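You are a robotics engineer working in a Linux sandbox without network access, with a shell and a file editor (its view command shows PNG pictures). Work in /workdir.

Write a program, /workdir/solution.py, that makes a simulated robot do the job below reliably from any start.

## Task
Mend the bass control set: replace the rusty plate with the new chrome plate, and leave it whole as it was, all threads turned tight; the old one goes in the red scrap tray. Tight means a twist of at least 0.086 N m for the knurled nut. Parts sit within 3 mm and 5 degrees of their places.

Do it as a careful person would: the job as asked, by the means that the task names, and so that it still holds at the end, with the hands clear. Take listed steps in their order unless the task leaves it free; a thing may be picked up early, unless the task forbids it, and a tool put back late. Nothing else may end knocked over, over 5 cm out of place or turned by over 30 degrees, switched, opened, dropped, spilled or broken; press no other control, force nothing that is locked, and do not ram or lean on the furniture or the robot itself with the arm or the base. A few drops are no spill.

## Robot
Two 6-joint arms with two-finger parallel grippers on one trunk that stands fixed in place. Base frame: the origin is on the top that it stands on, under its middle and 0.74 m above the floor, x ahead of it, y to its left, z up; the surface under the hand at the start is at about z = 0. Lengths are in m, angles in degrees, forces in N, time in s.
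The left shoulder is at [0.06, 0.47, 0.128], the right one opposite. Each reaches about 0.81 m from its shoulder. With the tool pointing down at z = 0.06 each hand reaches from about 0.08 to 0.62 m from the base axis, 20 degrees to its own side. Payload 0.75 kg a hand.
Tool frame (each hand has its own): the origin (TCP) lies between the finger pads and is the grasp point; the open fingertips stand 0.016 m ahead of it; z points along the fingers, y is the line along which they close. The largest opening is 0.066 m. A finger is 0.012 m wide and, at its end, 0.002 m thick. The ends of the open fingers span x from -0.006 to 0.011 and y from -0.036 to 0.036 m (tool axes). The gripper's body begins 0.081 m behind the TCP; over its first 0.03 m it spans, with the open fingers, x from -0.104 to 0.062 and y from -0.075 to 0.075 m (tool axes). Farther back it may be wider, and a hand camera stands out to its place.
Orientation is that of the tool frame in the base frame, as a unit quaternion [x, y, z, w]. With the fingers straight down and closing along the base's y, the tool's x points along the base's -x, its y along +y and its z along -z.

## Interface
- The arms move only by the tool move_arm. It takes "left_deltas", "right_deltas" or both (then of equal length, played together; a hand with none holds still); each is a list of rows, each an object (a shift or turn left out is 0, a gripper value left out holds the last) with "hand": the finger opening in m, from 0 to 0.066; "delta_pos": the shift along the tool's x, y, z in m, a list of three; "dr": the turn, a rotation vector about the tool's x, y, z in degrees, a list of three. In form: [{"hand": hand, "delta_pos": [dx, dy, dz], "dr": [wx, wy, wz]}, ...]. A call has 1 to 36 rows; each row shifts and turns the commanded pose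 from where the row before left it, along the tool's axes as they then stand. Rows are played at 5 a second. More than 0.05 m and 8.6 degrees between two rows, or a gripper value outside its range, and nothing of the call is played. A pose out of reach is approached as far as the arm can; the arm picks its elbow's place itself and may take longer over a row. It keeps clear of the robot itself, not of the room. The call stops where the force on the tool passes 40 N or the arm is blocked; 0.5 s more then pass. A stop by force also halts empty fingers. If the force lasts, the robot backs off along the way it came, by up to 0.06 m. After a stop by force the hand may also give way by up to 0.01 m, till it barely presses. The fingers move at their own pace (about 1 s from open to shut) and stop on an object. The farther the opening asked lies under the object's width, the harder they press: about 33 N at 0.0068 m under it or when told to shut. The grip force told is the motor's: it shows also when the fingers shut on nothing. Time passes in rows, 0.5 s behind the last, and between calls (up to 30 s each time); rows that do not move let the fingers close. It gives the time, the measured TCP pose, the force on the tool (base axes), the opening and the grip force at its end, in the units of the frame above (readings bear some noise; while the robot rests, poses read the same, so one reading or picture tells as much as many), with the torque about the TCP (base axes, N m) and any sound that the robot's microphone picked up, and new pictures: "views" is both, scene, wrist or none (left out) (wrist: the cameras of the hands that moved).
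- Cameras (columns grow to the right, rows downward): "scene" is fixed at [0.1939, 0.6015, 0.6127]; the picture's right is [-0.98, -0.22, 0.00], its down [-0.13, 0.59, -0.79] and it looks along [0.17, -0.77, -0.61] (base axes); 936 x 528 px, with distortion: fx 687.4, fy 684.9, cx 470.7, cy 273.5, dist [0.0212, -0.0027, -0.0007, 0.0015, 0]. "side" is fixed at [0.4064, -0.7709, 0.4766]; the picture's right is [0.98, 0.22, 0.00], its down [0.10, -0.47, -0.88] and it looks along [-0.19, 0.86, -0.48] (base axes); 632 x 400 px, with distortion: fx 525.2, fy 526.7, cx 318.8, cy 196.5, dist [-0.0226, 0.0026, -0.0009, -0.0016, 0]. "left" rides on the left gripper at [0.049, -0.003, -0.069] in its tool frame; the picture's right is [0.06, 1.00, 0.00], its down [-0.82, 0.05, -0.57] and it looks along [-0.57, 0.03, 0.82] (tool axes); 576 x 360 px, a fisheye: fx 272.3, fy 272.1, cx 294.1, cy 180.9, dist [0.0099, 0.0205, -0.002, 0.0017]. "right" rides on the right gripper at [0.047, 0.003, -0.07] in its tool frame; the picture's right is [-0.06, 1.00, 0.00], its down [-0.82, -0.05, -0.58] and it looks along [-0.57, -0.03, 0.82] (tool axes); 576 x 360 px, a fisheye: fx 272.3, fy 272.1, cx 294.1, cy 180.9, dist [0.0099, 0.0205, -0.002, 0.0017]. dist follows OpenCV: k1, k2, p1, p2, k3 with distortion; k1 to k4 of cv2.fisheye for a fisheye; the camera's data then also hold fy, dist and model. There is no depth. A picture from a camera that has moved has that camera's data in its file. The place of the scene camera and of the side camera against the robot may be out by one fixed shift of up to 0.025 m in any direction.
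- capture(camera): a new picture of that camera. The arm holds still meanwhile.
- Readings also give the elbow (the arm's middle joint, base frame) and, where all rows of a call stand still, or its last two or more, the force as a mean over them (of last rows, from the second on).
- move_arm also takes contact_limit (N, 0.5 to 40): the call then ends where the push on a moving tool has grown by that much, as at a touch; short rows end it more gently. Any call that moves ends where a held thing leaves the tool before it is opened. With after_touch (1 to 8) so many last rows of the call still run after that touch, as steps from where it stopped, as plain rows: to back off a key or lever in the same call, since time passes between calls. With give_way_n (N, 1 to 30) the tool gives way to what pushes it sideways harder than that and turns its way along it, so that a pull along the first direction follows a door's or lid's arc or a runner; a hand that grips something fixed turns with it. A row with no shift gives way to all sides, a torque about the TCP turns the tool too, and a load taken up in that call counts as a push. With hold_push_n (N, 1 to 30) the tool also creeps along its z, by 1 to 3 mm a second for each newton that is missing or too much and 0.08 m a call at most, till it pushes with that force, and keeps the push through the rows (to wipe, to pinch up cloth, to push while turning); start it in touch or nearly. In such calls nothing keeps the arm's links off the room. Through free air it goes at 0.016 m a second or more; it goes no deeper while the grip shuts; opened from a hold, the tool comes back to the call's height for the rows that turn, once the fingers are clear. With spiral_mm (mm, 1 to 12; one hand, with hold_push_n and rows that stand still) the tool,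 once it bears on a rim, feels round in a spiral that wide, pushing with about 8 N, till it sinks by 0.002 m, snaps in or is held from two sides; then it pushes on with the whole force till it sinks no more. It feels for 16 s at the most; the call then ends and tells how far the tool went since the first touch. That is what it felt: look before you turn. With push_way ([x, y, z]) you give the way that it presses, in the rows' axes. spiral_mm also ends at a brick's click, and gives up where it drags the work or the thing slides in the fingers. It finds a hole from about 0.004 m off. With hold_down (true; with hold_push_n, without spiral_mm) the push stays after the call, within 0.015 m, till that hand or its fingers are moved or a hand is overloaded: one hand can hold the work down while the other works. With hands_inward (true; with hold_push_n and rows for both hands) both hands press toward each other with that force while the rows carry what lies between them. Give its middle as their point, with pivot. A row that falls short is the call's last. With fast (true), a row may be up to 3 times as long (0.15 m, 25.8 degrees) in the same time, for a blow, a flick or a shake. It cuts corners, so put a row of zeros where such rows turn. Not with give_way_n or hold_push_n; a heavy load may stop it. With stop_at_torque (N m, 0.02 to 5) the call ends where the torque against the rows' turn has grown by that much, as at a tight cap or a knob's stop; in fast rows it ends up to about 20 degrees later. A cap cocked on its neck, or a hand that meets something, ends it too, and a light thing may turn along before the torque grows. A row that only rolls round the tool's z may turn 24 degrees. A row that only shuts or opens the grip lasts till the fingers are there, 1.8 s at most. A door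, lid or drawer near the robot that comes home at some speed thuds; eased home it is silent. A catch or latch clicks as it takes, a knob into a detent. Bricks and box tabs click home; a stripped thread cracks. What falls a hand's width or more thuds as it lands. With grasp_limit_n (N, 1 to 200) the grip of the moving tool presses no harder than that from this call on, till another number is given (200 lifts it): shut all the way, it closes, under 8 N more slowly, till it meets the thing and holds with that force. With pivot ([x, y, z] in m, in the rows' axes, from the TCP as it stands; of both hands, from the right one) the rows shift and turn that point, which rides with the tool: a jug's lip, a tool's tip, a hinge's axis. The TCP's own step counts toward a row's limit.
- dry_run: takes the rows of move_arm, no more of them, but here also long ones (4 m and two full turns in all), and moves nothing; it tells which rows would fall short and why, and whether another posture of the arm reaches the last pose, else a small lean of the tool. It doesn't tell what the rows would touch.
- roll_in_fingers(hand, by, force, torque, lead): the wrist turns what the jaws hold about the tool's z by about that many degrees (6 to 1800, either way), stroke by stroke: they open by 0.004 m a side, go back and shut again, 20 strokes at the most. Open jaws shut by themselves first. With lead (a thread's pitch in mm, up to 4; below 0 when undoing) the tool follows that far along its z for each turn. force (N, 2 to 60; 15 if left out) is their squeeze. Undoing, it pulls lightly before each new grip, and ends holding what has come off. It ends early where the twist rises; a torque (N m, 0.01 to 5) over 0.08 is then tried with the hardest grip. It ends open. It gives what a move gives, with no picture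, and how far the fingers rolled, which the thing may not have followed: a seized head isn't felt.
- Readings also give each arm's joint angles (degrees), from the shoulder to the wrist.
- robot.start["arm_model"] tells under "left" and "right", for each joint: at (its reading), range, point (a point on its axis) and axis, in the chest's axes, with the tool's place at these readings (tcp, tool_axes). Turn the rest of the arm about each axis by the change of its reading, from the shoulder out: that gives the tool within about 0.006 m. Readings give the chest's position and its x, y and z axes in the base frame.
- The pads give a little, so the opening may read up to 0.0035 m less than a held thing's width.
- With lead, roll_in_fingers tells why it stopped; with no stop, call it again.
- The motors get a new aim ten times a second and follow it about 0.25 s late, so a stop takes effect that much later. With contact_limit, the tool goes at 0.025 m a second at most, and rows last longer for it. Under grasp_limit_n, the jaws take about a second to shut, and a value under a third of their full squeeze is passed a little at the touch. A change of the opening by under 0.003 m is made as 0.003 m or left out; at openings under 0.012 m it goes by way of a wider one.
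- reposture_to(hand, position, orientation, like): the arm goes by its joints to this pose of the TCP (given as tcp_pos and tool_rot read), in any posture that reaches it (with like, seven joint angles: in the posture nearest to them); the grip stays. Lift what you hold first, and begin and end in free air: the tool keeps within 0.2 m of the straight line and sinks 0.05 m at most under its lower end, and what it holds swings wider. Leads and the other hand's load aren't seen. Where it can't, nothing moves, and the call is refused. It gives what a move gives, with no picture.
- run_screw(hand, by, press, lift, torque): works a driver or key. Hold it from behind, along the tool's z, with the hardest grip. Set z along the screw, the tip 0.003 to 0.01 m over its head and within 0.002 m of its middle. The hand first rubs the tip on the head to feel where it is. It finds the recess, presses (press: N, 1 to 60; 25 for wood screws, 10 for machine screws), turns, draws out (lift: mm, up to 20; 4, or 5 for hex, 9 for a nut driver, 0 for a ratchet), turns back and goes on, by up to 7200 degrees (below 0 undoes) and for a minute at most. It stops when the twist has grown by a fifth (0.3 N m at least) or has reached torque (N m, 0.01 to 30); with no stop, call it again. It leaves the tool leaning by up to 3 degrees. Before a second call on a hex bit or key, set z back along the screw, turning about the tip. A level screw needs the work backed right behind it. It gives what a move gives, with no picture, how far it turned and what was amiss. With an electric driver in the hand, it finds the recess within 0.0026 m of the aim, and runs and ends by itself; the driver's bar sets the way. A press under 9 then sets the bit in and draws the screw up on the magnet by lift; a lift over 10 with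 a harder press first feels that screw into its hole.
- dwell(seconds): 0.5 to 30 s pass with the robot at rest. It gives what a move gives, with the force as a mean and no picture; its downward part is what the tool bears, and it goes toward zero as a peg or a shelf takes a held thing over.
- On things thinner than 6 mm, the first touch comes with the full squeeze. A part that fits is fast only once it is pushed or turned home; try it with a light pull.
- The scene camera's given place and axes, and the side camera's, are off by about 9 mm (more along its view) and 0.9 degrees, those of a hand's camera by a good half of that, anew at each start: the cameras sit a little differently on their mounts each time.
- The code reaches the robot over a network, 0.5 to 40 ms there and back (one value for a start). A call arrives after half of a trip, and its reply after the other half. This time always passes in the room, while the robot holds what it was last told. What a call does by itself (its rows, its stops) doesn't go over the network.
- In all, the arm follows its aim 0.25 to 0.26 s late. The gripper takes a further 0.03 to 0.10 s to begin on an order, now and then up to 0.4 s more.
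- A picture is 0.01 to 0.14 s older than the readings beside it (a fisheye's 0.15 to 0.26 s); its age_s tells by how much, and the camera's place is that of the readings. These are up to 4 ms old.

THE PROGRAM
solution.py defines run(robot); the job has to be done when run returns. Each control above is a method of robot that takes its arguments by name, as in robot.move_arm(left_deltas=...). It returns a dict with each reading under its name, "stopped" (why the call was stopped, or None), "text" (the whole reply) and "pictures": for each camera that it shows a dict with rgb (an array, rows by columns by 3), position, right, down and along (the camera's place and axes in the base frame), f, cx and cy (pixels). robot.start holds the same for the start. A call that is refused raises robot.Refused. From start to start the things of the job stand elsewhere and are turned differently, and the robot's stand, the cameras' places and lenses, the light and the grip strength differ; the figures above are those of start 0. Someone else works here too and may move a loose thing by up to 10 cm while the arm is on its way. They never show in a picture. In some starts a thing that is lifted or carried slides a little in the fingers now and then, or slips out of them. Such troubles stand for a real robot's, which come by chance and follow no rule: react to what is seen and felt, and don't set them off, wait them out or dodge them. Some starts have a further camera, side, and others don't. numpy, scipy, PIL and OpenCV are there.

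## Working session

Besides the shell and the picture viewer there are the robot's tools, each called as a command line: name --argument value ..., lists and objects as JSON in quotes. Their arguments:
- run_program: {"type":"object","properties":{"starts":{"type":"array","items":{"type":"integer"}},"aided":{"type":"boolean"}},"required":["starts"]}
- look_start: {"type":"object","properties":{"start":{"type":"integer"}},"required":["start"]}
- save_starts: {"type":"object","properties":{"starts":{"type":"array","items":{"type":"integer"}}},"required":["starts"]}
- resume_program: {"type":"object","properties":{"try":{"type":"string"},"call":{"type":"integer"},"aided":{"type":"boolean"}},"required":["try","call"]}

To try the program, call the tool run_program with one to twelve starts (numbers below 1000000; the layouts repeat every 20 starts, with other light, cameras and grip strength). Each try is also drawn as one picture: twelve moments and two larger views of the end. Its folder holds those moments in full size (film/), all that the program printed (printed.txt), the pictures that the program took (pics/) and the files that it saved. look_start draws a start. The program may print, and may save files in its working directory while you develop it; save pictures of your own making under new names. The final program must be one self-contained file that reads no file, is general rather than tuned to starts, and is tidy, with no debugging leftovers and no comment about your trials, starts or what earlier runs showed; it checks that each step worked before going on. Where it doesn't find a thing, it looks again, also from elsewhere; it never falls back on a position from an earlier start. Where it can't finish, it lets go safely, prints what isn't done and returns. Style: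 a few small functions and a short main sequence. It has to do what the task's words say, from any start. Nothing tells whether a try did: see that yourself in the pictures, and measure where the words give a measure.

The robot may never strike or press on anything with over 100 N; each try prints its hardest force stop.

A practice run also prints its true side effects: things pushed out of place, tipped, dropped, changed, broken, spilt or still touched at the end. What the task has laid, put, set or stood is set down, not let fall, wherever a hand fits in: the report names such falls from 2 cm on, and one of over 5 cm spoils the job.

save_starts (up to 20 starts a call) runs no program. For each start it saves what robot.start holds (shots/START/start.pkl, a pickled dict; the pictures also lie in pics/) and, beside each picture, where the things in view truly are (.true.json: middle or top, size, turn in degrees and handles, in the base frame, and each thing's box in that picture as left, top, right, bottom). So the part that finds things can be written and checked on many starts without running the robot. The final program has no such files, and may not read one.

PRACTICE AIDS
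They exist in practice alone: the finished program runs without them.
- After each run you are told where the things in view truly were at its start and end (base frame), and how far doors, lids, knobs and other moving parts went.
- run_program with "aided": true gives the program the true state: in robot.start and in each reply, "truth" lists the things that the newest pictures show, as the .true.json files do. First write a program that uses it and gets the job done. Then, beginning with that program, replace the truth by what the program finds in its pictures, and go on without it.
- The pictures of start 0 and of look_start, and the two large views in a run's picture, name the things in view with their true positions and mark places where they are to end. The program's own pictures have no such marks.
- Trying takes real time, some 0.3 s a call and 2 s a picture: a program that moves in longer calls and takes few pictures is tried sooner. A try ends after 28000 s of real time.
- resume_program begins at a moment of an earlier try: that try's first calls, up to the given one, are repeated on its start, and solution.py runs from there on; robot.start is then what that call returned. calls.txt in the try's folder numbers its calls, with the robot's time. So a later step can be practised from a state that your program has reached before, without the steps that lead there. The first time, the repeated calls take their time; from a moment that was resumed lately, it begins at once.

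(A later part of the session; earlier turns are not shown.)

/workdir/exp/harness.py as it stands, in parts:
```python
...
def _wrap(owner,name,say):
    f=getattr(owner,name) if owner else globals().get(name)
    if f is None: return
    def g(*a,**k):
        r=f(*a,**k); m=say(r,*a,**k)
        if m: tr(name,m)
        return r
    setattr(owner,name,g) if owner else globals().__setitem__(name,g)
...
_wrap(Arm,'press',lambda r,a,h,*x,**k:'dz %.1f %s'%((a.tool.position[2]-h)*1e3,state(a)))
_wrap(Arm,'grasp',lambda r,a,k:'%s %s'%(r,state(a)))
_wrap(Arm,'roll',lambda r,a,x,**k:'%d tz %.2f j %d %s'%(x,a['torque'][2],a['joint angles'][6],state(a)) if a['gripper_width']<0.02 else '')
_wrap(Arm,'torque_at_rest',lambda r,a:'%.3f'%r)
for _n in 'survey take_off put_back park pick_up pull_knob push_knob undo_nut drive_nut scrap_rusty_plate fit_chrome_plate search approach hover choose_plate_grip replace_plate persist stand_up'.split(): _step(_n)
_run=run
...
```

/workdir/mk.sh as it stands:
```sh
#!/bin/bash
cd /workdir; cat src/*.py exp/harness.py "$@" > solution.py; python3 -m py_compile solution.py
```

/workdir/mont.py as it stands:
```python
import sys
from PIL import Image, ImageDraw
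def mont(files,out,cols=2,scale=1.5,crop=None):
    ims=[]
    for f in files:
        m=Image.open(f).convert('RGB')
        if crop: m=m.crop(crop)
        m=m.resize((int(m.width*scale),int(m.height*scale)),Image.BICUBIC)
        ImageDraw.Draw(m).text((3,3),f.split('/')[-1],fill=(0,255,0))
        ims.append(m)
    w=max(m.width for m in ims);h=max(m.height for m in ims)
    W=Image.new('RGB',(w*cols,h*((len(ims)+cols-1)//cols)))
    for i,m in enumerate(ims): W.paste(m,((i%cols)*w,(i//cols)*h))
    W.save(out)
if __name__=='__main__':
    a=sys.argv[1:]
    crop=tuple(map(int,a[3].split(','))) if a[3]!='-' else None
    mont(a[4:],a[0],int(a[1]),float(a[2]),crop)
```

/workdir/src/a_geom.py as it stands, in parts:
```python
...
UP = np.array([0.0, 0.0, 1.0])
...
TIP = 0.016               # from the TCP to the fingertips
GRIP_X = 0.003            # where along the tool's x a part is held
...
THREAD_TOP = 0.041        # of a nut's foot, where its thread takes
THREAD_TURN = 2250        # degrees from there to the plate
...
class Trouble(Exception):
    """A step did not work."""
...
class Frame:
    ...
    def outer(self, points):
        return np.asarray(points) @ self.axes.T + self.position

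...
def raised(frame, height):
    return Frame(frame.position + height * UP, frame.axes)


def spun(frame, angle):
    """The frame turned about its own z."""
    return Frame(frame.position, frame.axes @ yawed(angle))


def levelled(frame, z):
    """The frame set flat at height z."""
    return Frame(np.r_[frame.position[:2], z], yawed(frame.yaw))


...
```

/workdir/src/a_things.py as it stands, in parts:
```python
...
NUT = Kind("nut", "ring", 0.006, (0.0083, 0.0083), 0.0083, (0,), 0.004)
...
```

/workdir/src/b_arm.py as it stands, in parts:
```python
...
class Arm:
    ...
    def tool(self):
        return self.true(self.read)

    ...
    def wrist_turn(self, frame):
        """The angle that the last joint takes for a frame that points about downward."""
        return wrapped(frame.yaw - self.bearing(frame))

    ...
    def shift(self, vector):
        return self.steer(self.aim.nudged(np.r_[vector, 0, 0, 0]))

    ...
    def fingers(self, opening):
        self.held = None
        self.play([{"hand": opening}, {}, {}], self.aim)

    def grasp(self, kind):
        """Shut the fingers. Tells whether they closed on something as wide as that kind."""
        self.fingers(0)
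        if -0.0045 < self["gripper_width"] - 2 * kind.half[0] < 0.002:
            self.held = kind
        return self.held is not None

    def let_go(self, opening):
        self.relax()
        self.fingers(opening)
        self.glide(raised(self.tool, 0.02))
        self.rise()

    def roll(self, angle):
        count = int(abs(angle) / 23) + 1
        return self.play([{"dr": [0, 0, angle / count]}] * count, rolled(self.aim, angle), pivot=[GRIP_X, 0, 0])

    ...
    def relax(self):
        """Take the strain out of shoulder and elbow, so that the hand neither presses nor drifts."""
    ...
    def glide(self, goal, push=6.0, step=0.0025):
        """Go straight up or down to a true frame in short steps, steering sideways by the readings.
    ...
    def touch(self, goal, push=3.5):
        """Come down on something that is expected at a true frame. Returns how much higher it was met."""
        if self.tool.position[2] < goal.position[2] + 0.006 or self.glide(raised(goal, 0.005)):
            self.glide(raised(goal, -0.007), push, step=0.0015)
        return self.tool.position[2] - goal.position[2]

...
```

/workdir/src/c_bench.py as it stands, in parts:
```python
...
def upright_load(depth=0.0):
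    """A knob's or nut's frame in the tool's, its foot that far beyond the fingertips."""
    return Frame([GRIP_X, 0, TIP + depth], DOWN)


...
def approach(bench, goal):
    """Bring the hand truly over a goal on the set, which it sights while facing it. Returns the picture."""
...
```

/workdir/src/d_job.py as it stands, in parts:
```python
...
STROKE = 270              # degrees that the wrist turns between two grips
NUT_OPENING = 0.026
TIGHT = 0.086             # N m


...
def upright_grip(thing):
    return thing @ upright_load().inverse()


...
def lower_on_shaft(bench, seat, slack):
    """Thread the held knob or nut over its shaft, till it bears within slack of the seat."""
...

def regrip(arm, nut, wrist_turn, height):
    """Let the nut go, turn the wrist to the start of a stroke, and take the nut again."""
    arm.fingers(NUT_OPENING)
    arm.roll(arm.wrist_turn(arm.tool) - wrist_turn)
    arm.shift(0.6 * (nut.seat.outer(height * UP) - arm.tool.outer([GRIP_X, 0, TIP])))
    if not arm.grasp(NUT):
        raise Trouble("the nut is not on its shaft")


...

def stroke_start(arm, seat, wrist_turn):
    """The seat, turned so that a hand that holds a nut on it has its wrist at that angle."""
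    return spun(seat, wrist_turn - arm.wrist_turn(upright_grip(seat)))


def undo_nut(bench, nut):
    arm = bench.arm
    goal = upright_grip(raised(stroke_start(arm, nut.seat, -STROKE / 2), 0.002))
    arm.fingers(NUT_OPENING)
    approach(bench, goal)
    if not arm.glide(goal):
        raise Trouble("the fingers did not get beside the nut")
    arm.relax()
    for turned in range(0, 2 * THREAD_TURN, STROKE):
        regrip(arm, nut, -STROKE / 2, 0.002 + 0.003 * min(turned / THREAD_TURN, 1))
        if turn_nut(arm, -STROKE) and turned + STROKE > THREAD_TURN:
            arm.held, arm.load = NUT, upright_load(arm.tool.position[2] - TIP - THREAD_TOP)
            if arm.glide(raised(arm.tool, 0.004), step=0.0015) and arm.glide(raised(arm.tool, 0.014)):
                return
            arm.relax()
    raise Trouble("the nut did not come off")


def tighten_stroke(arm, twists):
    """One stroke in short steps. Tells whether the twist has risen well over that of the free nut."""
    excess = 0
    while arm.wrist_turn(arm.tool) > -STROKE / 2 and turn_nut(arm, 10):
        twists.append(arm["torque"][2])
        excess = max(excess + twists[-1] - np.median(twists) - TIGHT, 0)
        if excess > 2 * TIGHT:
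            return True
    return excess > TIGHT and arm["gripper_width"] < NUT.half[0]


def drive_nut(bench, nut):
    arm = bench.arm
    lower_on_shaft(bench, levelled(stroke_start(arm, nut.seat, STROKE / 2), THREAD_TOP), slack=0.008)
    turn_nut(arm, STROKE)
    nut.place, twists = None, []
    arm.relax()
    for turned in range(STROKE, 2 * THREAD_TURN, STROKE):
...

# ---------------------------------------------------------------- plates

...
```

View /workdir/pics/m1.png

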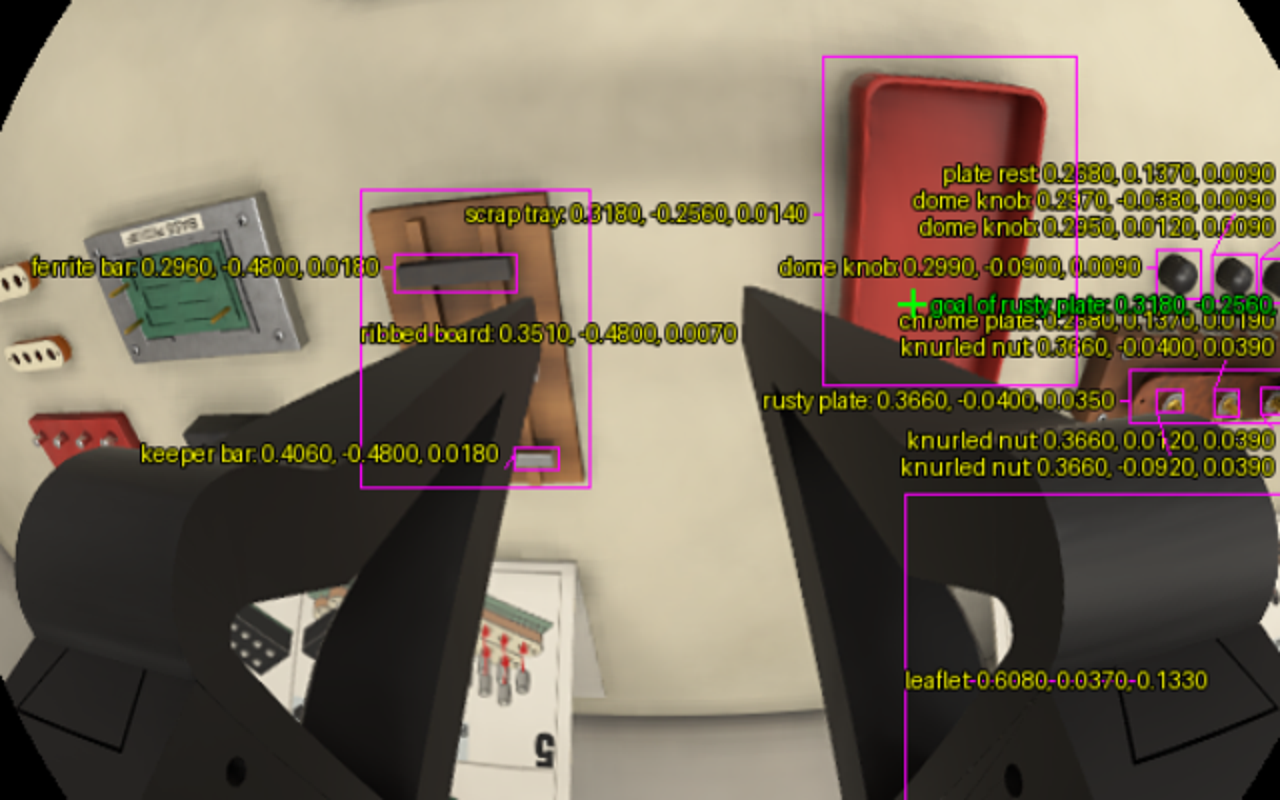

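```bash
cd /workdir && python3 - <<'EOF'
s=open('src/d_job.py').read()
a=s.index('def regrip'); b=s.index('# ---------------------------------------------------------------- plates')
s=s[:a]+'''def stroke_start(arm, seat, wrist_turn):
    """The seat, turned so that a hand that holds a nut on it has its wrist at that angle."""
    return spun(seat, wrist_turn - arm.wrist_turn(upright_grip(seat)))


def get_round_nut(bench, nut, wrist_turn):
    """Bring the open fingers round a nut on its shaft, just clear of the plate, which they feel for."""
    arm = bench.arm
    goal = upright_grip(stroke_start(arm, nut.seat, wrist_turn))
    arm.fingers(NUT_OPENING)
    approach(bench, goal)
    above = arm.touch(goal)
    if abs(above) > 0.003:
        raise Trouble("the fingers did not get beside the nut")
    arm.error[2] -= above
    arm.glide(raised(goal, CLEARANCE), step=0.0015)
    arm.relax()


def regrip(arm, nut, wrist_turn, height=CLEARANCE):
    """Let the nut go, turn the wrist to the start of a stroke, and take the nut again."""
    arm.fingers(NUT_OPENING)
    arm.roll(arm.wrist_turn(arm.tool) - wrist_turn)
    arm.shift(0.6 * (nut.seat.outer(height * UP) - arm.tool.outer([GRIP_X, 0, TIP])))
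    if not arm.grasp(NUT):
        raise Trouble("the nut is not between the fingers")


def turn_nut(arm, angle):
    """Turn a nut that is on its shaft, where it cannot fall. Tells whether the fingers still have it."""
    arm.held = None
    return arm.roll(angle) and arm["gripper_width"] > NUT.half[0]


def undo_nut(bench, nut):
    arm = bench.arm
    get_round_nut(bench, nut, -STROKE / 2)
    for turned in range(0, 2 * THREAD_TURN, STROKE):
        regrip(arm, nut, -STROKE / 2, CLEARANCE + 0.003 * min(turned / THREAD_TURN, 1))
        if turn_nut(arm, -STROKE) and turned + STROKE > THREAD_TURN:
            arm.held, arm.load = NUT, upright_load(arm.tool.position[2] - TIP - THREAD_TOP)
            if arm.glide(raised(arm.tool, 0.004), step=0.0015) and arm.glide(raised(arm.tool, 0.014)):
                return
            arm.relax()
    raise Trouble("the nut did not come off")


def start_nut(bench, nut):
    arm = bench.arm
    lower_on_shaft(bench, levelled(stroke_start(arm, nut.seat, STROKE / 2), THREAD_TOP), slack=0.008)
    turn_nut(arm, STROKE)
    nut.place, nut.twists = None, []
    arm.let_go(NUT_OPENING)


def tighten_stroke(arm, twists):
    """One stroke in short steps. Tells whether the twist has risen well over that of the free nut."""
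    excess = 0
    while arm.wrist_turn(arm.tool) > -STROKE / 2 and turn_nut(arm, 10):
        twists.append(arm["torque"][2])
        excess = max(excess + twists[-1] - np.median(twists) - TIGHT, 0)
        if excess > 2 * TIGHT:
            return True
    return excess > TIGHT and arm["gripper_width"] < NUT.half[0]


def tighten_nut(bench, nut):
    """Run the nut down in whole strokes, and feel for the plate in the last ones."""
    arm = bench.arm
    get_round_nut(bench, nut, STROKE / 2)
    for _ in range(14):
        regrip(arm, nut, STROKE / 2)
        if (len(nut.twists) + 3) * STROKE < THREAD_TURN:
            turn_nut(arm, STROKE)
            nut.twists.append(arm["torque"][2])
        elif tighten_stroke(arm, nut.twists):
            arm.fingers(NUT_OPENING)
            arm.let_go(NUT_OPENING)
            return
    raise Trouble("the nut does not get tight")


def drive_nut(bench, nut):
    start_nut(bench, nut)
    tighten_nut(bench, nut)


'''+s[b:]
s=s.replace("NUT_OPENING = 0.026\n","NUT_OPENING = 0.026\nCLEARANCE = 0.0022        # of the turning fingertips over the plate\n")
open('src/d_job.py','w').write(s)
s=open('exp/harness.py').read()
s=s.replace("_wrap(Arm,'grasp'","_wrap(Arm,'touch',lambda r,*a,**k:'%.1f'%(r*1e3))\n_wrap(Arm,'grasp'")
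s=s.replace("replace_plate persist","start_nut tighten_nut take_chrome_plate seat_chrome_plate replace_plate persist")
open('exp/harness.py','w').write(s)
EOF
./mk.sh
```

```text
(no output)
```

run_program --starts '[2,3,5,6,7,10,13,14]'

```text
start 2: the program ran to its end; ended at 958 s after 942 calls; force stops 0; side effects: cp plate is still touched; cp plate does not stay where it was left; picture: runs/034_start2/film.png
truly, at the start (base frame, m): chrome plate middle [0.242, 0.136, 0.019], turned -10.0 degrees; knurled nut middle [0.366, 0.112, 0.039], turned -90.0 degrees; dome knob middle [0.366, 0.112, 0.053], turned -90.0 degrees; knurled nut middle [0.366, 0.06, 0.039], turned -90.0 degrees; dome knob middle [0.366, 0.06, 0.053], turned -90.0 degrees; knurled nut middle [0.366, 0.008, 0.039], turned -90.0 degrees; dome knob middle [0.366, 0.008, 0.053], turned -90.0 degrees; rusty plate middle [0.366, 0.06, 0.035], turned -90.0 degrees; red scrap tray top [0.34, -0.152, 0.004], turned -96.0 degrees; plate rest middle [0.242, 0.136, 0.009], turned -100.0 degrees; scrap tray middle [0.34, -0.152, 0.014], turned -96.0 degrees; leaflet middle [0.588, 0.034, 0.133], turned -89.0 degrees; keeper bar middle [0.351, -0.38, 0.018], turned -90.0 degrees; ferrite bar middle [0.296, -0.38, 0.018], turned -90.0 degrees; keeper bar middle [0.406, -0.38, 0.018], turned -90.0 degrees; ribbed board middle [0.351, -0.38, 0.007], turned -90.0 degrees
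truly, at the end (base frame, m): chrome plate middle [0.363, 0.06, 0.095], turned 0.0 degrees; knurled nut middle [0.31, 0.186, 0.003], turned 66.0 degrees; dome knob middle [0.368, 0.201, 0.009], turned -90.0 degrees; knurled nut middle [0.268, 0.027, 0.003], turned 66.0 degrees; dome knob middle [0.298, 0.062, 0.009], turned -90.0 degrees; knurled nut middle [0.286, -0.043, 0.003], turned 112.0 degrees; dome knob middle [0.303, -0.001, 0.009], turned -89.0 degrees; rusty plate middle [0.34, -0.16, 0.005], turned 173.0 degrees; red scrap tray top [0.34, -0.154, 0.004], turned -96.0 degrees; plate rest middle [0.242, 0.136, 0.009], turned -100.0 degrees; ferrite bar middle [0.296, -0.38, 0.018], turned -90.0 degrees; keeper bar middle [0.351, -0.38, 0.018], turned -90.0 degrees; leaflet middle [0.588, 0.034, 0.133], turned -89.0 degrees; ribbed board middle [0.351, -0.38, 0.007], turned -90.0 degrees; scrap tray middle [0.34, -0.154, 0.014], turned -96.0 degrees; keeper bar middle [0.406, -0.38, 0.018], turned -90.0 degrees
942 approach Trouble('the set does not show where it should')
END Trouble('the set does not show where it should')
calls 942 real 472

start 3: the program ran to its end; ended at 987 s after 932 calls; force stops 0; side effects: cp plate is still touched; picture: runs/034_start3/film.png
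truly, at the start (base frame, m): chrome plate middle [0.34, 0.235, 0.019], turned -22.0 degrees; knurled nut middle [0.316, 0.062, 0.039], turned -90.0 degrees; dome knob middle [0.316, 0.062, 0.053], turned -90.0 degrees; knurled nut middle [0.316, 0.01, 0.039], turned -90.0 degrees; dome knob middle [0.316, 0.01, 0.053], turned -90.0 degrees; knurled nut middle [0.316, -0.042, 0.039], turned -90.0 degrees; dome knob middle [0.316, -0.042, 0.053], turned -90.0 degrees; rusty plate middle [0.316, 0.01, 0.035], turned -90.0 degrees; red scrap tray top [0.362, -0.218, 0.004], turned -111.0 degrees; plate rest middle [0.34, 0.235, 0.009], turned -112.0 degrees; scrap tray middle [0.362, -0.218, 0.014], turned -111.0 degrees; leaflet middle [0.562, 0.09, 0.133], turned -93.0 degrees; keeper bar middle [0.356, -0.43, 0.018], turned -90.0 degrees; keeper bar middle [0.301, -0.43, 0.018], turned -90.0 degrees; ribbed board middle [0.301, -0.43, 0.007], turned -90.0 degrees; ferrite bar middle [0.246, -0.43, 0.018], turned -90.0 degrees
truly, at the end (base frame, m): chrome plate middle [0.318, 0.013, 0.093], turned 0.0 degrees; knurled nut middle [0.315, 0.145, 0.003], turned 112.0 degrees; dome knob middle [0.247, 0.07, 0.009], turned -90.0 degrees; knurled nut middle [0.207, 0.008, 0.003], turned 113.0 degrees; dome knob middle [0.249, 0.023, 0.009], turned -89.0 degrees; knurled nut middle [0.241, -0.064, 0.003], turned -24.0 degrees; dome knob middle [0.244, -0.02, 0.009], turned -90.0 degrees; rusty plate middle [0.362, -0.219, 0.005], turned 158.0 degrees; red scrap tray top [0.361, -0.22, 0.004], turned -111.0 degrees; ferrite bar middle [0.246, -0.43, 0.018], turned -90.0 degrees; keeper bar middle [0.301, -0.43, 0.018], turned -90.0 degrees; ribbed board middle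 [0.301, -0.43, 0.007], turned -90.0 degrees; keeper bar middle [0.356, -0.43, 0.018], turned -90.0 degrees; plate rest middle [0.34, 0.235, 0.009], turned -113.0 degrees; leaflet middle [0.562, 0.09, 0.133], turned -93.0 degrees; scrap tray middle [0.361, -0.22, 0.014], turned -111.0 degrees
932 approach Trouble('the set does not show where it should')
END Trouble('the set does not show where it should')
calls 932 real 480

start 5: the program ran to its end; ended at 971 s after 930 calls; force stops 0; side effects: cp plate is still touched; picture: runs/034_start5/film.png
truly, at the start (base frame, m): chrome plate middle [0.319, 0.135, 0.019], turned -33.0 degrees; knurled nut middle [0.266, 0.012, 0.039], turned -90.0 degrees; dome knob middle [0.266, 0.012, 0.053], turned -90.0 degrees; knurled nut middle [0.266, -0.04, 0.039], turned -90.0 degrees; dome knob middle [0.266, -0.04, 0.053], turned -90.0 degrees; knurled nut middle [0.266, -0.092, 0.039], turned -90.0 degrees; dome knob middle [0.266, -0.092, 0.053], turned -90.0 degrees; rusty plate middle [0.266, -0.04, 0.035], turned -90.0 degrees; red scrap tray top [0.226, -0.277, 0.004], turned -87.0 degrees; leaflet middle [0.529, -0.047, 0.133], turned -86.0 degrees; plate rest middle [0.319, 0.135, 0.009], turned -123.0 degrees; scrap tray middle [0.226, -0.277, 0.014], turned -87.0 degrees; keeper bar middle [0.306, -0.48, 0.018], turned -90.0 degrees; keeper bar middle [0.251, -0.48, 0.018], turned -90.0 degrees; ribbed board middle [0.251, -0.48, 0.007], turned -90.0 degrees; ferrite bar middle [0.196, -0.48, 0.018], turned -90.0 degrees
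truly, at the end (base frame, m): chrome plate middle [0.266, -0.039, 0.085], turned 0.0 degrees; knurled nut middle [0.188, 0.056, 0.003], turned -111.0 degrees; dome knob middle [0.186, 0.014, 0.009], turned -89.0 degrees; knurled nut middle [0.158, -0.062, 0.003], turned -23.0 degrees; dome knob middle [0.194, -0.038, 0.009], turned -90.0 degrees; knurled nut middle [0.266, -0.174, 0.003], turned -23.0 degrees; dome knob middle [0.194, -0.089, 0.009], turned -90.0 degrees; rusty plate middle [0.224, -0.274, 0.005], turned -177.0 degrees; red scrap tray top [0.227, -0.276, 0.004], turned -87.0 degrees; plate rest middle [0.318, 0.135, 0.009], turned -123.0 degrees; keeper bar middle [0.251, -0.48, 0.018], turned -90.0 degrees; ferrite bar middle [0.196, -0.48, 0.018], turned -90.0 degrees; keeper bar middle [0.306, -0.48, 0.018], turned -90.0 degrees; scrap tray middle [0.227, -0.276, 0.014], turned -87.0 degrees; ribbed board middle [0.251, -0.48, 0.007], turned -90.0 degrees; leaflet middle [0.529, -0.047, 0.133], turned -86.0 degrees
930 approach Trouble('the set does not show where it should')
END Trouble('the set does not show where it should')
calls 930 real 485

start 6: the program ran to its end; ended at 1751 s after 1701 calls; force stops 0; side effects: cp knob2 is still touched; picture: runs/034_start6/film.png
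truly, at the start (base frame, m): chrome plate middle [0.331, 0.147, 0.019], turned -19.0 degrees; knurled nut middle [0.316, 0.012, 0.039], turned -90.0 degrees; dome knob middle [0.316, 0.012, 0.053], turned -90.0 degrees; knurled nut middle [0.316, -0.04, 0.039], turned -90.0 degrees; dome knob middle [0.316, -0.04, 0.053], turned -90.0 degrees; knurled nut middle [0.316, -0.092, 0.039], turned -90.0 degrees; dome knob middle [0.316, -0.092, 0.053], turned -90.0 degrees; rusty plate middle [0.316, -0.04, 0.035], turned -90.0 degrees; red scrap tray top [0.292, -0.256, 0.004], turned -88.0 degrees; plate rest middle [0.331, 0.147, 0.009], turned -109.0 degrees; scrap tray middle [0.292, -0.256, 0.014], turned -88.0 degrees; leaflet middle [0.598, -0.103, 0.133], turned -91.0 degrees; keeper bar middle [0.301, -0.48, 0.018], turned -90.0 degrees; ferrite bar middle [0.246, -0.48, 0.018], turned -90.0 degrees; keeper bar middle [0.356, -0.48, 0.018], turned -90.0 degrees; ribbed board middle [0.301, -0.48, 0.007], turned -90.0 degrees
truly, at the end (base frame, m): chrome plate middle [0.316, -0.04, 0.035], turned -91.0 degrees; knurled nut middle [0.316, 0.012, 0.039], turned -110.0 degrees; dome knob middle [0.241, 0.012, 0.009], turned -90.0 degrees; knurled nut middle [0.316, -0.04, 0.039], turned 144.0 degrees; dome knob middle [0.25, -0.038, 0.009], turned -90.0 degrees; knurled nut middle [0.316, -0.092, 0.039], turned 141.0 degrees; dome knob middle [0.318, -0.092, 0.064], turned -90.0 degrees; rusty plate middle [0.295, -0.254, 0.005], turned -177.0 degrees; red scrap tray top [0.294, -0.256, 0.004], turned -88.0 degrees; scrap tray middle [0.294, -0.256, 0.014], turned -88.0 degrees; plate rest middle [0.331, 0.148, 0.009], turned -109.0 degrees; leaflet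 middle [0.598, -0.103, 0.133], turned -91.0 degrees; keeper bar middle [0.301, -0.48, 0.018], turned -90.0 degrees; keeper bar middle [0.356, -0.48, 0.018], turned -90.0 degrees; ribbed board middle [0.301, -0.48, 0.007], turned -90.0 degrees; ferrite bar middle [0.246, -0.48, 0.018], turned -90.0 degrees
1701 push_knob Trouble('the knob did not go over its shaft')
END Trouble('the knob did not go over its shaft')
calls 1701 real 767

start 7: the program ran to its end; ended at 1157 s after 1144 calls; force stops 0; side effects: none; picture: runs/034_start7/film.png
truly, at the start (base frame, m): chrome plate middle [0.222, 0.254, 0.019], turned 7.0 degrees; knurled nut middle [0.266, 0.112, 0.039], turned -90.0 degrees; dome knob middle [0.266, 0.112, 0.053], turned -90.0 degrees; knurled nut middle [0.266, 0.06, 0.039], turned -90.0 degrees; dome knob middle [0.266, 0.06, 0.053], turned -90.0 degrees; knurled nut middle [0.266, 0.008, 0.039], turned -90.0 degrees; dome knob middle [0.266, 0.008, 0.053], turned -90.0 degrees; rusty plate middle [0.266, 0.06, 0.035], turned -90.0 degrees; red scrap tray top [0.156, -0.04, 0.004], turned -166.0 degrees; scrap tray middle [0.156, -0.04, 0.014], turned -166.0 degrees; leaflet middle [0.522, -0.043, 0.133], turned -97.0 degrees; plate rest middle [0.222, 0.254, 0.009], turned -83.0 degrees; keeper bar middle [0.306, -0.38, 0.018], turned -90.0 degrees; keeper bar middle [0.251, -0.38, 0.018], turned -90.0 degrees; ribbed board middle [0.251, -0.38, 0.007], turned -90.0 degrees; ferrite bar middle [0.196, -0.38, 0.018], turned -90.0 degrees
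truly, at the end (base frame, m): chrome plate middle [0.266, 0.06, 0.035], turned -90.0 degrees; knurled nut middle [0.266, 0.112, 0.039], turned 151.0 degrees; dome knob middle [0.269, 0.197, 0.009], turned -90.0 degrees; knurled nut middle [0.143, 0.108, 0.003], turned 105.0 degrees; dome knob middle [0.19, 0.146, 0.009], turned -90.0 degrees; knurled nut middle [0.147, 0.149, 0.003], turned 114.0 degrees; dome knob middle [0.191, 0.101, 0.009], turned -89.0 degrees; rusty plate middle [0.153, -0.035, 0.005], turned -74.0 degrees; red scrap tray top [0.152, -0.039, 0.004], turned -166.0 degrees; keeper bar middle [0.251, -0.38, 0.018], turned -90.0 degrees; scrap tray middle [0.152, -0.039, 0.014], turned -166.0 degrees; ferrite bar middle [0.196, -0.38, 0.018], turned -90.0 degrees; keeper bar middle [0.306, -0.38, 0.018], turned -90.0 degrees; ribbed board middle [0.251, -0.38, 0.007], turned -90.0 degrees; plate rest middle [0.222, 0.254, 0.009], turned -83.0 degrees; pickup base middle [0.191, -0.56, 0.023], turned -90.0 degrees
1144 pick_up Trouble('the fingers missed the nut')
END Trouble('the fingers missed the nut')
calls 1144 real 556

start 10: the program ran to its end; ended at 354 s after 368 calls; force stops 0; side effects: none; picture: runs/034_start10/film.png
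truly, at the start (base frame, m): chrome plate middle [0.345, 0.151, 0.019], turned -5.0 degrees; knurled nut middle [0.366, 0.012, 0.039], turned -90.0 degrees; dome knob middle [0.366, 0.012, 0.053], turned -90.0 degrees; knurled nut middle [0.366, -0.04, 0.039], turned -90.0 degrees; dome knob middle [0.366, -0.04, 0.053], turned -90.0 degrees; knurled nut middle [0.366, -0.092, 0.039], turned -90.0 degrees; dome knob middle [0.366, -0.092, 0.053], turned -90.0 degrees; rusty plate middle [0.366, -0.04, 0.035], turned -90.0 degrees; red scrap tray top [0.294, -0.248, 0.004], turned -100.0 degrees; plate rest middle [0.345, 0.151, 0.009], turned -95.0 degrees; scrap tray middle [0.294, -0.248, 0.014], turned -100.0 degrees; leaflet middle [0.609, 0.017, 0.133], turned -84.0 degrees; ferrite bar middle [0.296, -0.48, 0.018], turned -90.0 degrees; keeper bar middle [0.351, -0.48, 0.018], turned -90.0 degrees; ribbed board middle [0.351, -0.48, 0.007], turned -90.0 degrees; keeper bar middle [0.406, -0.48, 0.018], turned -90.0 degrees
truly, at the end (base frame, m): chrome plate middle [0.345, 0.151, 0.019], turned -5.0 degrees; knurled nut middle [0.366, 0.012, 0.039], turned -90.0 degrees; dome knob middle [0.296, 0.012, 0.009], turned -90.0 degrees; knurled nut middle [0.366, -0.04, 0.039], turned -90.0 degrees; dome knob middle [0.299, -0.032, 0.009], turned -89.0 degrees; knurled nut middle [0.366, -0.092, 0.039], turned -90.0 degrees; dome knob middle [0.302, -0.086, 0.009], turned -118.0 degrees; rusty plate middle [0.366, -0.04, 0.035], turned -90.0 degrees; red scrap tray top [0.294, -0.248, 0.004], turned -100.0 degrees; plate rest middle [0.345, 0.151, 0.009], turned -95.0 degrees; ferrite bar middle [0.296, -0.48, 0.018], turned -90.0 degrees; keeper bar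 middle [0.351, -0.48, 0.018], turned -90.0 degrees; scrap tray middle [0.294, -0.248, 0.014], turned -100.0 degrees; ribbed board middle [0.351, -0.48, 0.007], turned -90.0 degrees; leaflet middle [0.609, 0.017, 0.133], turned -84.0 degrees; keeper bar middle [0.406, -0.48, 0.018], turned -90.0 degrees
368 undo_nut Trouble('the nut is not between the fingers')
END Trouble('the nut is not between the fingers')
calls 368 real 243

start 13: the program ran to its end; ended at 1886 s after 1913 calls; force stops 0; side effects: none; picture: runs/034_start13/film.png
truly, at the start (base frame, m): chrome plate middle [0.414, 0.293, 0.019], turned 24.0 degrees; knurled nut middle [0.366, 0.112, 0.039], turned -90.0 degrees; dome knob middle [0.366, 0.112, 0.053], turned -90.0 degrees; knurled nut middle [0.366, 0.06, 0.039], turned -90.0 degrees; dome knob middle [0.366, 0.06, 0.053], turned -90.0 degrees; knurled nut middle [0.366, 0.008, 0.039], turned -90.0 degrees; dome knob middle [0.366, 0.008, 0.053], turned -90.0 degrees; rusty plate middle [0.366, 0.06, 0.035], turned -90.0 degrees; red scrap tray top [0.369, -0.138, 0.004], turned -58.0 degrees; scrap tray middle [0.369, -0.138, 0.014], turned -58.0 degrees; plate rest middle [0.414, 0.293, 0.009], turned -66.0 degrees; leaflet middle [0.632, 0.099, 0.133], turned -91.0 degrees; keeper bar middle [0.351, -0.38, 0.018], turned -90.0 degrees; ferrite bar middle [0.296, -0.38, 0.018], turned -90.0 degrees; keeper bar middle [0.406, -0.38, 0.018], turned -90.0 degrees; ribbed board middle [0.351, -0.38, 0.007], turned -90.0 degrees
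truly, at the end (base frame, m): chrome plate middle [0.366, 0.06, 0.035], turned -90.0 degrees; knurled nut middle [0.366, 0.112, 0.039], turned 68.0 degrees; dome knob middle [0.366, 0.112, 0.053], turned -91.0 degrees; knurled nut middle [0.366, 0.06, 0.039], turned 167.0 degrees; dome knob middle [0.366, 0.06, 0.053], turned -91.0 degrees; knurled nut middle [0.366, 0.008, 0.039], turned 164.0 degrees; dome knob middle [0.366, 0.008, 0.053], turned -90.0 degrees; rusty plate middle [0.365, -0.132, 0.005], turned 36.0 degrees; red scrap tray top [0.368, -0.136, 0.004], turned -58.0 degrees; ferrite bar middle [0.296, -0.38, 0.018], turned -90.0 degrees; keeper bar middle [0.351, -0.38, 0.018], turned -90.0 degrees; ribbed board middle [0.351, -0.38, 0.007], turned -90.0 degrees; keeper bar middle [0.406, -0.38, 0.018], turned -90.0 degrees; pickup base middle [0.291, -0.56, 0.023], turned -90.0 degrees; plate rest middle [0.413, 0.293, 0.009], turned -66.0 degrees; scrap tray middle [0.368, -0.136, 0.014], turned -58.0 degrees
calls 1913 real 809

start 14: the program ran to its end; ended at 1845 s after 1921 calls; force stops 0; side effects: none; picture: runs/034_start14/film.png
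truly, at the start (base frame, m): chrome plate middle [0.129, 0.092, 0.019], turned -15.0 degrees; knurled nut middle [0.266, 0.062, 0.039], turned -90.0 degrees; dome knob middle [0.266, 0.062, 0.053], turned -90.0 degrees; knurled nut middle [0.266, 0.01, 0.039], turned -90.0 degrees; dome knob middle [0.266, 0.01, 0.053], turned -90.0 degrees; knurled nut middle [0.266, -0.042, 0.039], turned -90.0 degrees; dome knob middle [0.266, -0.042, 0.053], turned -90.0 degrees; rusty plate middle [0.266, 0.01, 0.035], turned -90.0 degrees; red scrap tray top [0.295, -0.193, 0.004], turned -94.0 degrees; leaflet middle [0.48, 0.091, 0.133], turned -86.0 degrees; scrap tray middle [0.295, -0.193, 0.014], turned -94.0 degrees; plate rest middle [0.129, 0.092, 0.009], turned -105.0 degrees; keeper bar middle [0.306, -0.43, 0.018], turned -90.0 degrees; keeper bar middle [0.251, -0.43, 0.018], turned -90.0 degrees; ribbed board middle [0.251, -0.43, 0.007], turned -90.0 degrees; ferrite bar middle [0.196, -0.43, 0.018], turned -90.0 degrees
truly, at the end (base frame, m): chrome plate middle [0.266, 0.01, 0.035], turned -90.0 degrees; knurled nut middle [0.266, 0.062, 0.039], turned 156.0 degrees; dome knob middle [0.266, 0.062, 0.053], turned -91.0 degrees; knurled nut middle [0.266, 0.01, 0.039], turned 154.0 degrees; dome knob middle [0.266, 0.01, 0.053], turned -90.0 degrees; knurled nut middle [0.266, -0.042, 0.039], turned 140.0 degrees; dome knob middle [0.266, -0.042, 0.053], turned -90.0 degrees; rusty plate middle [0.298, -0.194, 0.005], turned 176.0 degrees; red scrap tray top [0.295, -0.194, 0.004], turned -94.0 degrees; keeper bar middle [0.251, -0.43, 0.018], turned -90.0 degrees; ferrite bar middle [0.196, -0.43, 0.018], turned -90.0 degrees; keeper bar middle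 [0.306, -0.43, 0.018], turned -90.0 degrees; ribbed board middle [0.251, -0.43, 0.007], turned -90.0 degrees; scrap tray middle [0.295, -0.194, 0.014], turned -94.0 degrees; pickup base middle [0.191, -0.61, 0.023], turned -90.0 degrees; pickup shell middle [0.311, -0.61, 0.011], turned -90.0 degrees
calls 1921 real 803
```

```bash
cd /workdir && for s in 2 3 5; do echo "== $s"; tail -9 runs/034_start$s/trace.txt | cut -c1-150; done; echo == 6; tail -18 runs/034_start6/trace.txt | cut -c1-150; echo == 7; tail -14 runs/034_start7/trace.txt | cut -c1-150; echo == 10; tail -16 runs/034_start10/trace.txt | cut -c1-150; python3 mont.py pics/m1.png 3 1 - $(for s in 2 3 5 6 7 10; do ls runs/034_start$s/pics/*.png | sort -t/ -k4 -n | tail -1; done)
```

```text
== 2
 933     glide True miss [ 0.2  0.1 -0.1  1.1  0.4 -0. ] l tip [249.1 143.6  24.4] F [-1.  1. -6.] w 31.0
 935     fit_outline [ 3.8 -0.   7.7] [-0.  -0.3 90. ] d [ 0.8 -0.  -1.3  0.2 -0.2 -0. ] q 0.79
 935   >> seat_chrome_plate
 938     >> approach
 942       fit_base [ 8 32 31] d [-0.6 -1.3 -0.1  0.6 -0.2  0.5]
 942       find control set r80 [370.8  66.9   0. ] [0.  0.  0.8] d [0. 0.] s 0.85
 942       fit_base [ 8 32 30] d [-0.7 -1.4 -0.1  0.6 -0.2  0.5]
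 942       fit_base [ 8 32 30] d [-0. -0. -0.  0. -0.  0.]
 942       !! approach Trouble('the set does not show where it should')
== 3
 923     glide True miss [-0.2 -0.3  0.2  0.8  1.2  0.1] l tip [339.6 237.6  25.4] F [-2.  0. -6.] w 31.0
 925     fit_outline [ 3.2 -0.   8.1] [-0.3 -0.2 90. ] d [ 0.2 -0.  -0.9 -0.1 -0.3  0. ] q 0.91
 925   >> seat_chrome_plate
 928     >> approach
 932       fit_base [11 32 33] d [-0.1  0.2 -0.9 -0.2  0.   0.1]
 932       find control set r80 [316.3  12.2   0. ] [0.  0.  0.5] d [0. 0.] s 0.86
 932       fit_base [11 32 33] d [-0.1  0.2 -0.9 -0.2  0.   0.1]
 932       fit_base [11 32 33] d [-0.  0. -0. -0. -0. -0.]
 932       !! approach Trouble('the set does not show where it should')
== 5
 919   >> seat_chrome_plate
 922     >> approach
 926       fit_base [13 32 36] d [ 2.7 -0.3  0.8  0.3  1.3 -1.2]
 926       correct l [-0.1 -1.9  1.8 -2.7  4.6  0.1 -1.9]
 930       fit_base [10 31 26] d [ 0.  -1.2 -0.4  0.5  0.3  0.1]
 930       find control set r80 [268.8 -44.5   0. ] [ 0.   0.  -0.5] d [0. 0.] s 0.86
 930       fit_base [10 31 24] d [ 0.1 -1.7 -0.4  0.7  0.3  0.1]
 930       fit_base [10 31 24] d [ 0.  -0.1  0.   0.   0.   0. ]
 930       !! approach Trouble('the set does not show where it should')
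== 6
1637     >> hover
1641       find knob r30 [251.3 -92.6   0. ] [ 0.   0.  -0.5] d [0. 0.] s 0.83
1655     glide True miss [-0.1 -0.4  0.4  0.3 -0.2  0.4] r tip [251.3 -92.9  35.4] F [-2.  1.  3.] w 33.6
1657     find knob r8 [251.3 -92.6   0. ] [ 0.   0.  -0.5] d [0. 0.] s 0.86
1657     fit_outline [250.2 -92.1  -0. ] [-0.  -0.  -0.5] d [-1.1  0.4 -0.  -0.  -0.  -0. ] q 0.97
1667     glide True miss [-0.8 -0.1 -0.4  0.4 -0.2 -0.2] r tip [249.5 -92.2   4.6] F [0. 0. 3.] w 33.6
1671     glide False miss [-0.5  0.6  7.2  0.4 -0.2  0.1] r tip [249.8 -91.5   0.2] F [2. 4. 8.] w 33.8
1671     touch 0.2
1676     grasp True r tip [251.  -88.6   0.3] F [ 2.  5. -0.] w 18.9
1683     glide True miss [ 0.   0.2  0.6 -1.   0.6 -0. ] r tip [250.8 -88.7  10.9] F [-0. -2. -6.] w 18.9
1685     fit_outline [ 3.4 -0.  16. ] [-0. -0.  0.] d [ 0.4 -0.   0.  -0.  -0.   0. ] q 0.88
1685   >> push_knob knob-94.2
1685     >> approach
1690       fit_base [26 22 26] d [-0.   0.   1.6 -0.2 -0.1 -0.1]
1690       correct r [ 0.6  0.1  0.3 -0.1 -0.6 -0.   0.6]
1701     glide False miss [ 1.1  0.2  7.  -0.3  0.  -0.4] r tip [319. -94.  56.] F [ 4.  4. 11.] w 18.9
1701     touch 12.0
1701     !! push_knob Trouble('the knob did not go over its shaft')
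== 7
1129 >> put_back nut59.9
1129   >> pick_up nut59.9
1130     >> hover
1134       find nut r30 [143.  107.4   0. ] [0.  0.  0.5] d [-0.8  0. ] s 0.80
1135     [move_arm] left hand out of reach, approached as far as the arm can: row 1 (row 1: the arm would meet the robot's body; short by 0.003 m and 
1136     [move_arm] left hand out of reach, approached as far as the arm can: row 1 (row 1: the arm would meet the robot's body; short by 0.005 m and 
1136     glide False miss [ 3.5  2.3 49.3 -0.1 -0.2  0.7] l tip [146.6 109.7  84.3] F [1. 1. 3.] w 33.7
1138     find nut r8 [143.8 108.2   0. ] [0.  0.  0.5] d [0.8 0.8] s 0.83
1138     fit_outline [143.5 108.1  -0. ] [-0.   0.   0.5] d [-0.3 -0.1 -0.  -0.   0.  -0. ] q 0.62
1139     [move_arm] left hand out of reach, approached as far as the arm can: row 1 (row 1: the arm would meet the robot's body; short by 0.006 m and 
1139     glide False miss [ 2.8  1.7 78.9  0.  -0.2  0.7] l tip [146.4 109.8  83.9] F [1. 0. 3.] w 33.7
1139     touch 83.9
1144     grasp False l tip [145.8 109.5  83.4] F [ 0. -3.  0.] w 0.0
1144     !! pick_up Trouble('the fingers missed the nut')
== 10
 303     glide False miss [ 0.2  0.5  6.1 -0.7 -0.8  0. ] l tip [297.3   7.4   1.1] F [-4.  7.  7.] w 18.9
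 303     touch -0.9
 319     glide True miss [ 0.4  0.3  0.1  1.6  0.7 -0. ] l tip [298.2   4.5  21.9] F [ 0. -1. -6.] w 33.8
 320     >> hover
 324       find knob r30 [298.1   4.9   0. ] [ 0.   0.  -1.2] d [ 0.8 -2.4] s 0.62
 324 >> take_off nut5.6
 324   >> undo_nut nut5.6
 325     >> approach
 330       fit_base [38 19 22] d [-0.3 -0.1  0.2  0.1 -0.  -0. ]
 330       correct l [6.7 2.5 1.1 2.6 2.7 0.  4.2]
 344     glide True miss [-1.3  0.9 -1.6 -0.7 -0.4 -0.1] l tip [367.6   6.3  39.4] F [ 4. -8.  1.] w 25.8
 350     glide False miss [-0.2 -1.6  8.4 -1.  -0.5 -0.1] l tip [368.8   3.7  37.4] F [ 3. -6.  8.] w 26.2
 350     touch 1.4
 360     glide True miss [-0.2  3.5  0.  -0.4 -0.1  0.1] l tip [368.7   9.   38.2] F [-4.  8. -3.] w 25.8
 368     grasp False l tip [369.2   5.5  43.7] F [ 1. -0.  3.] w 5.8
 368     !! undo_nut Trouble('the nut is not between the fingers')
```

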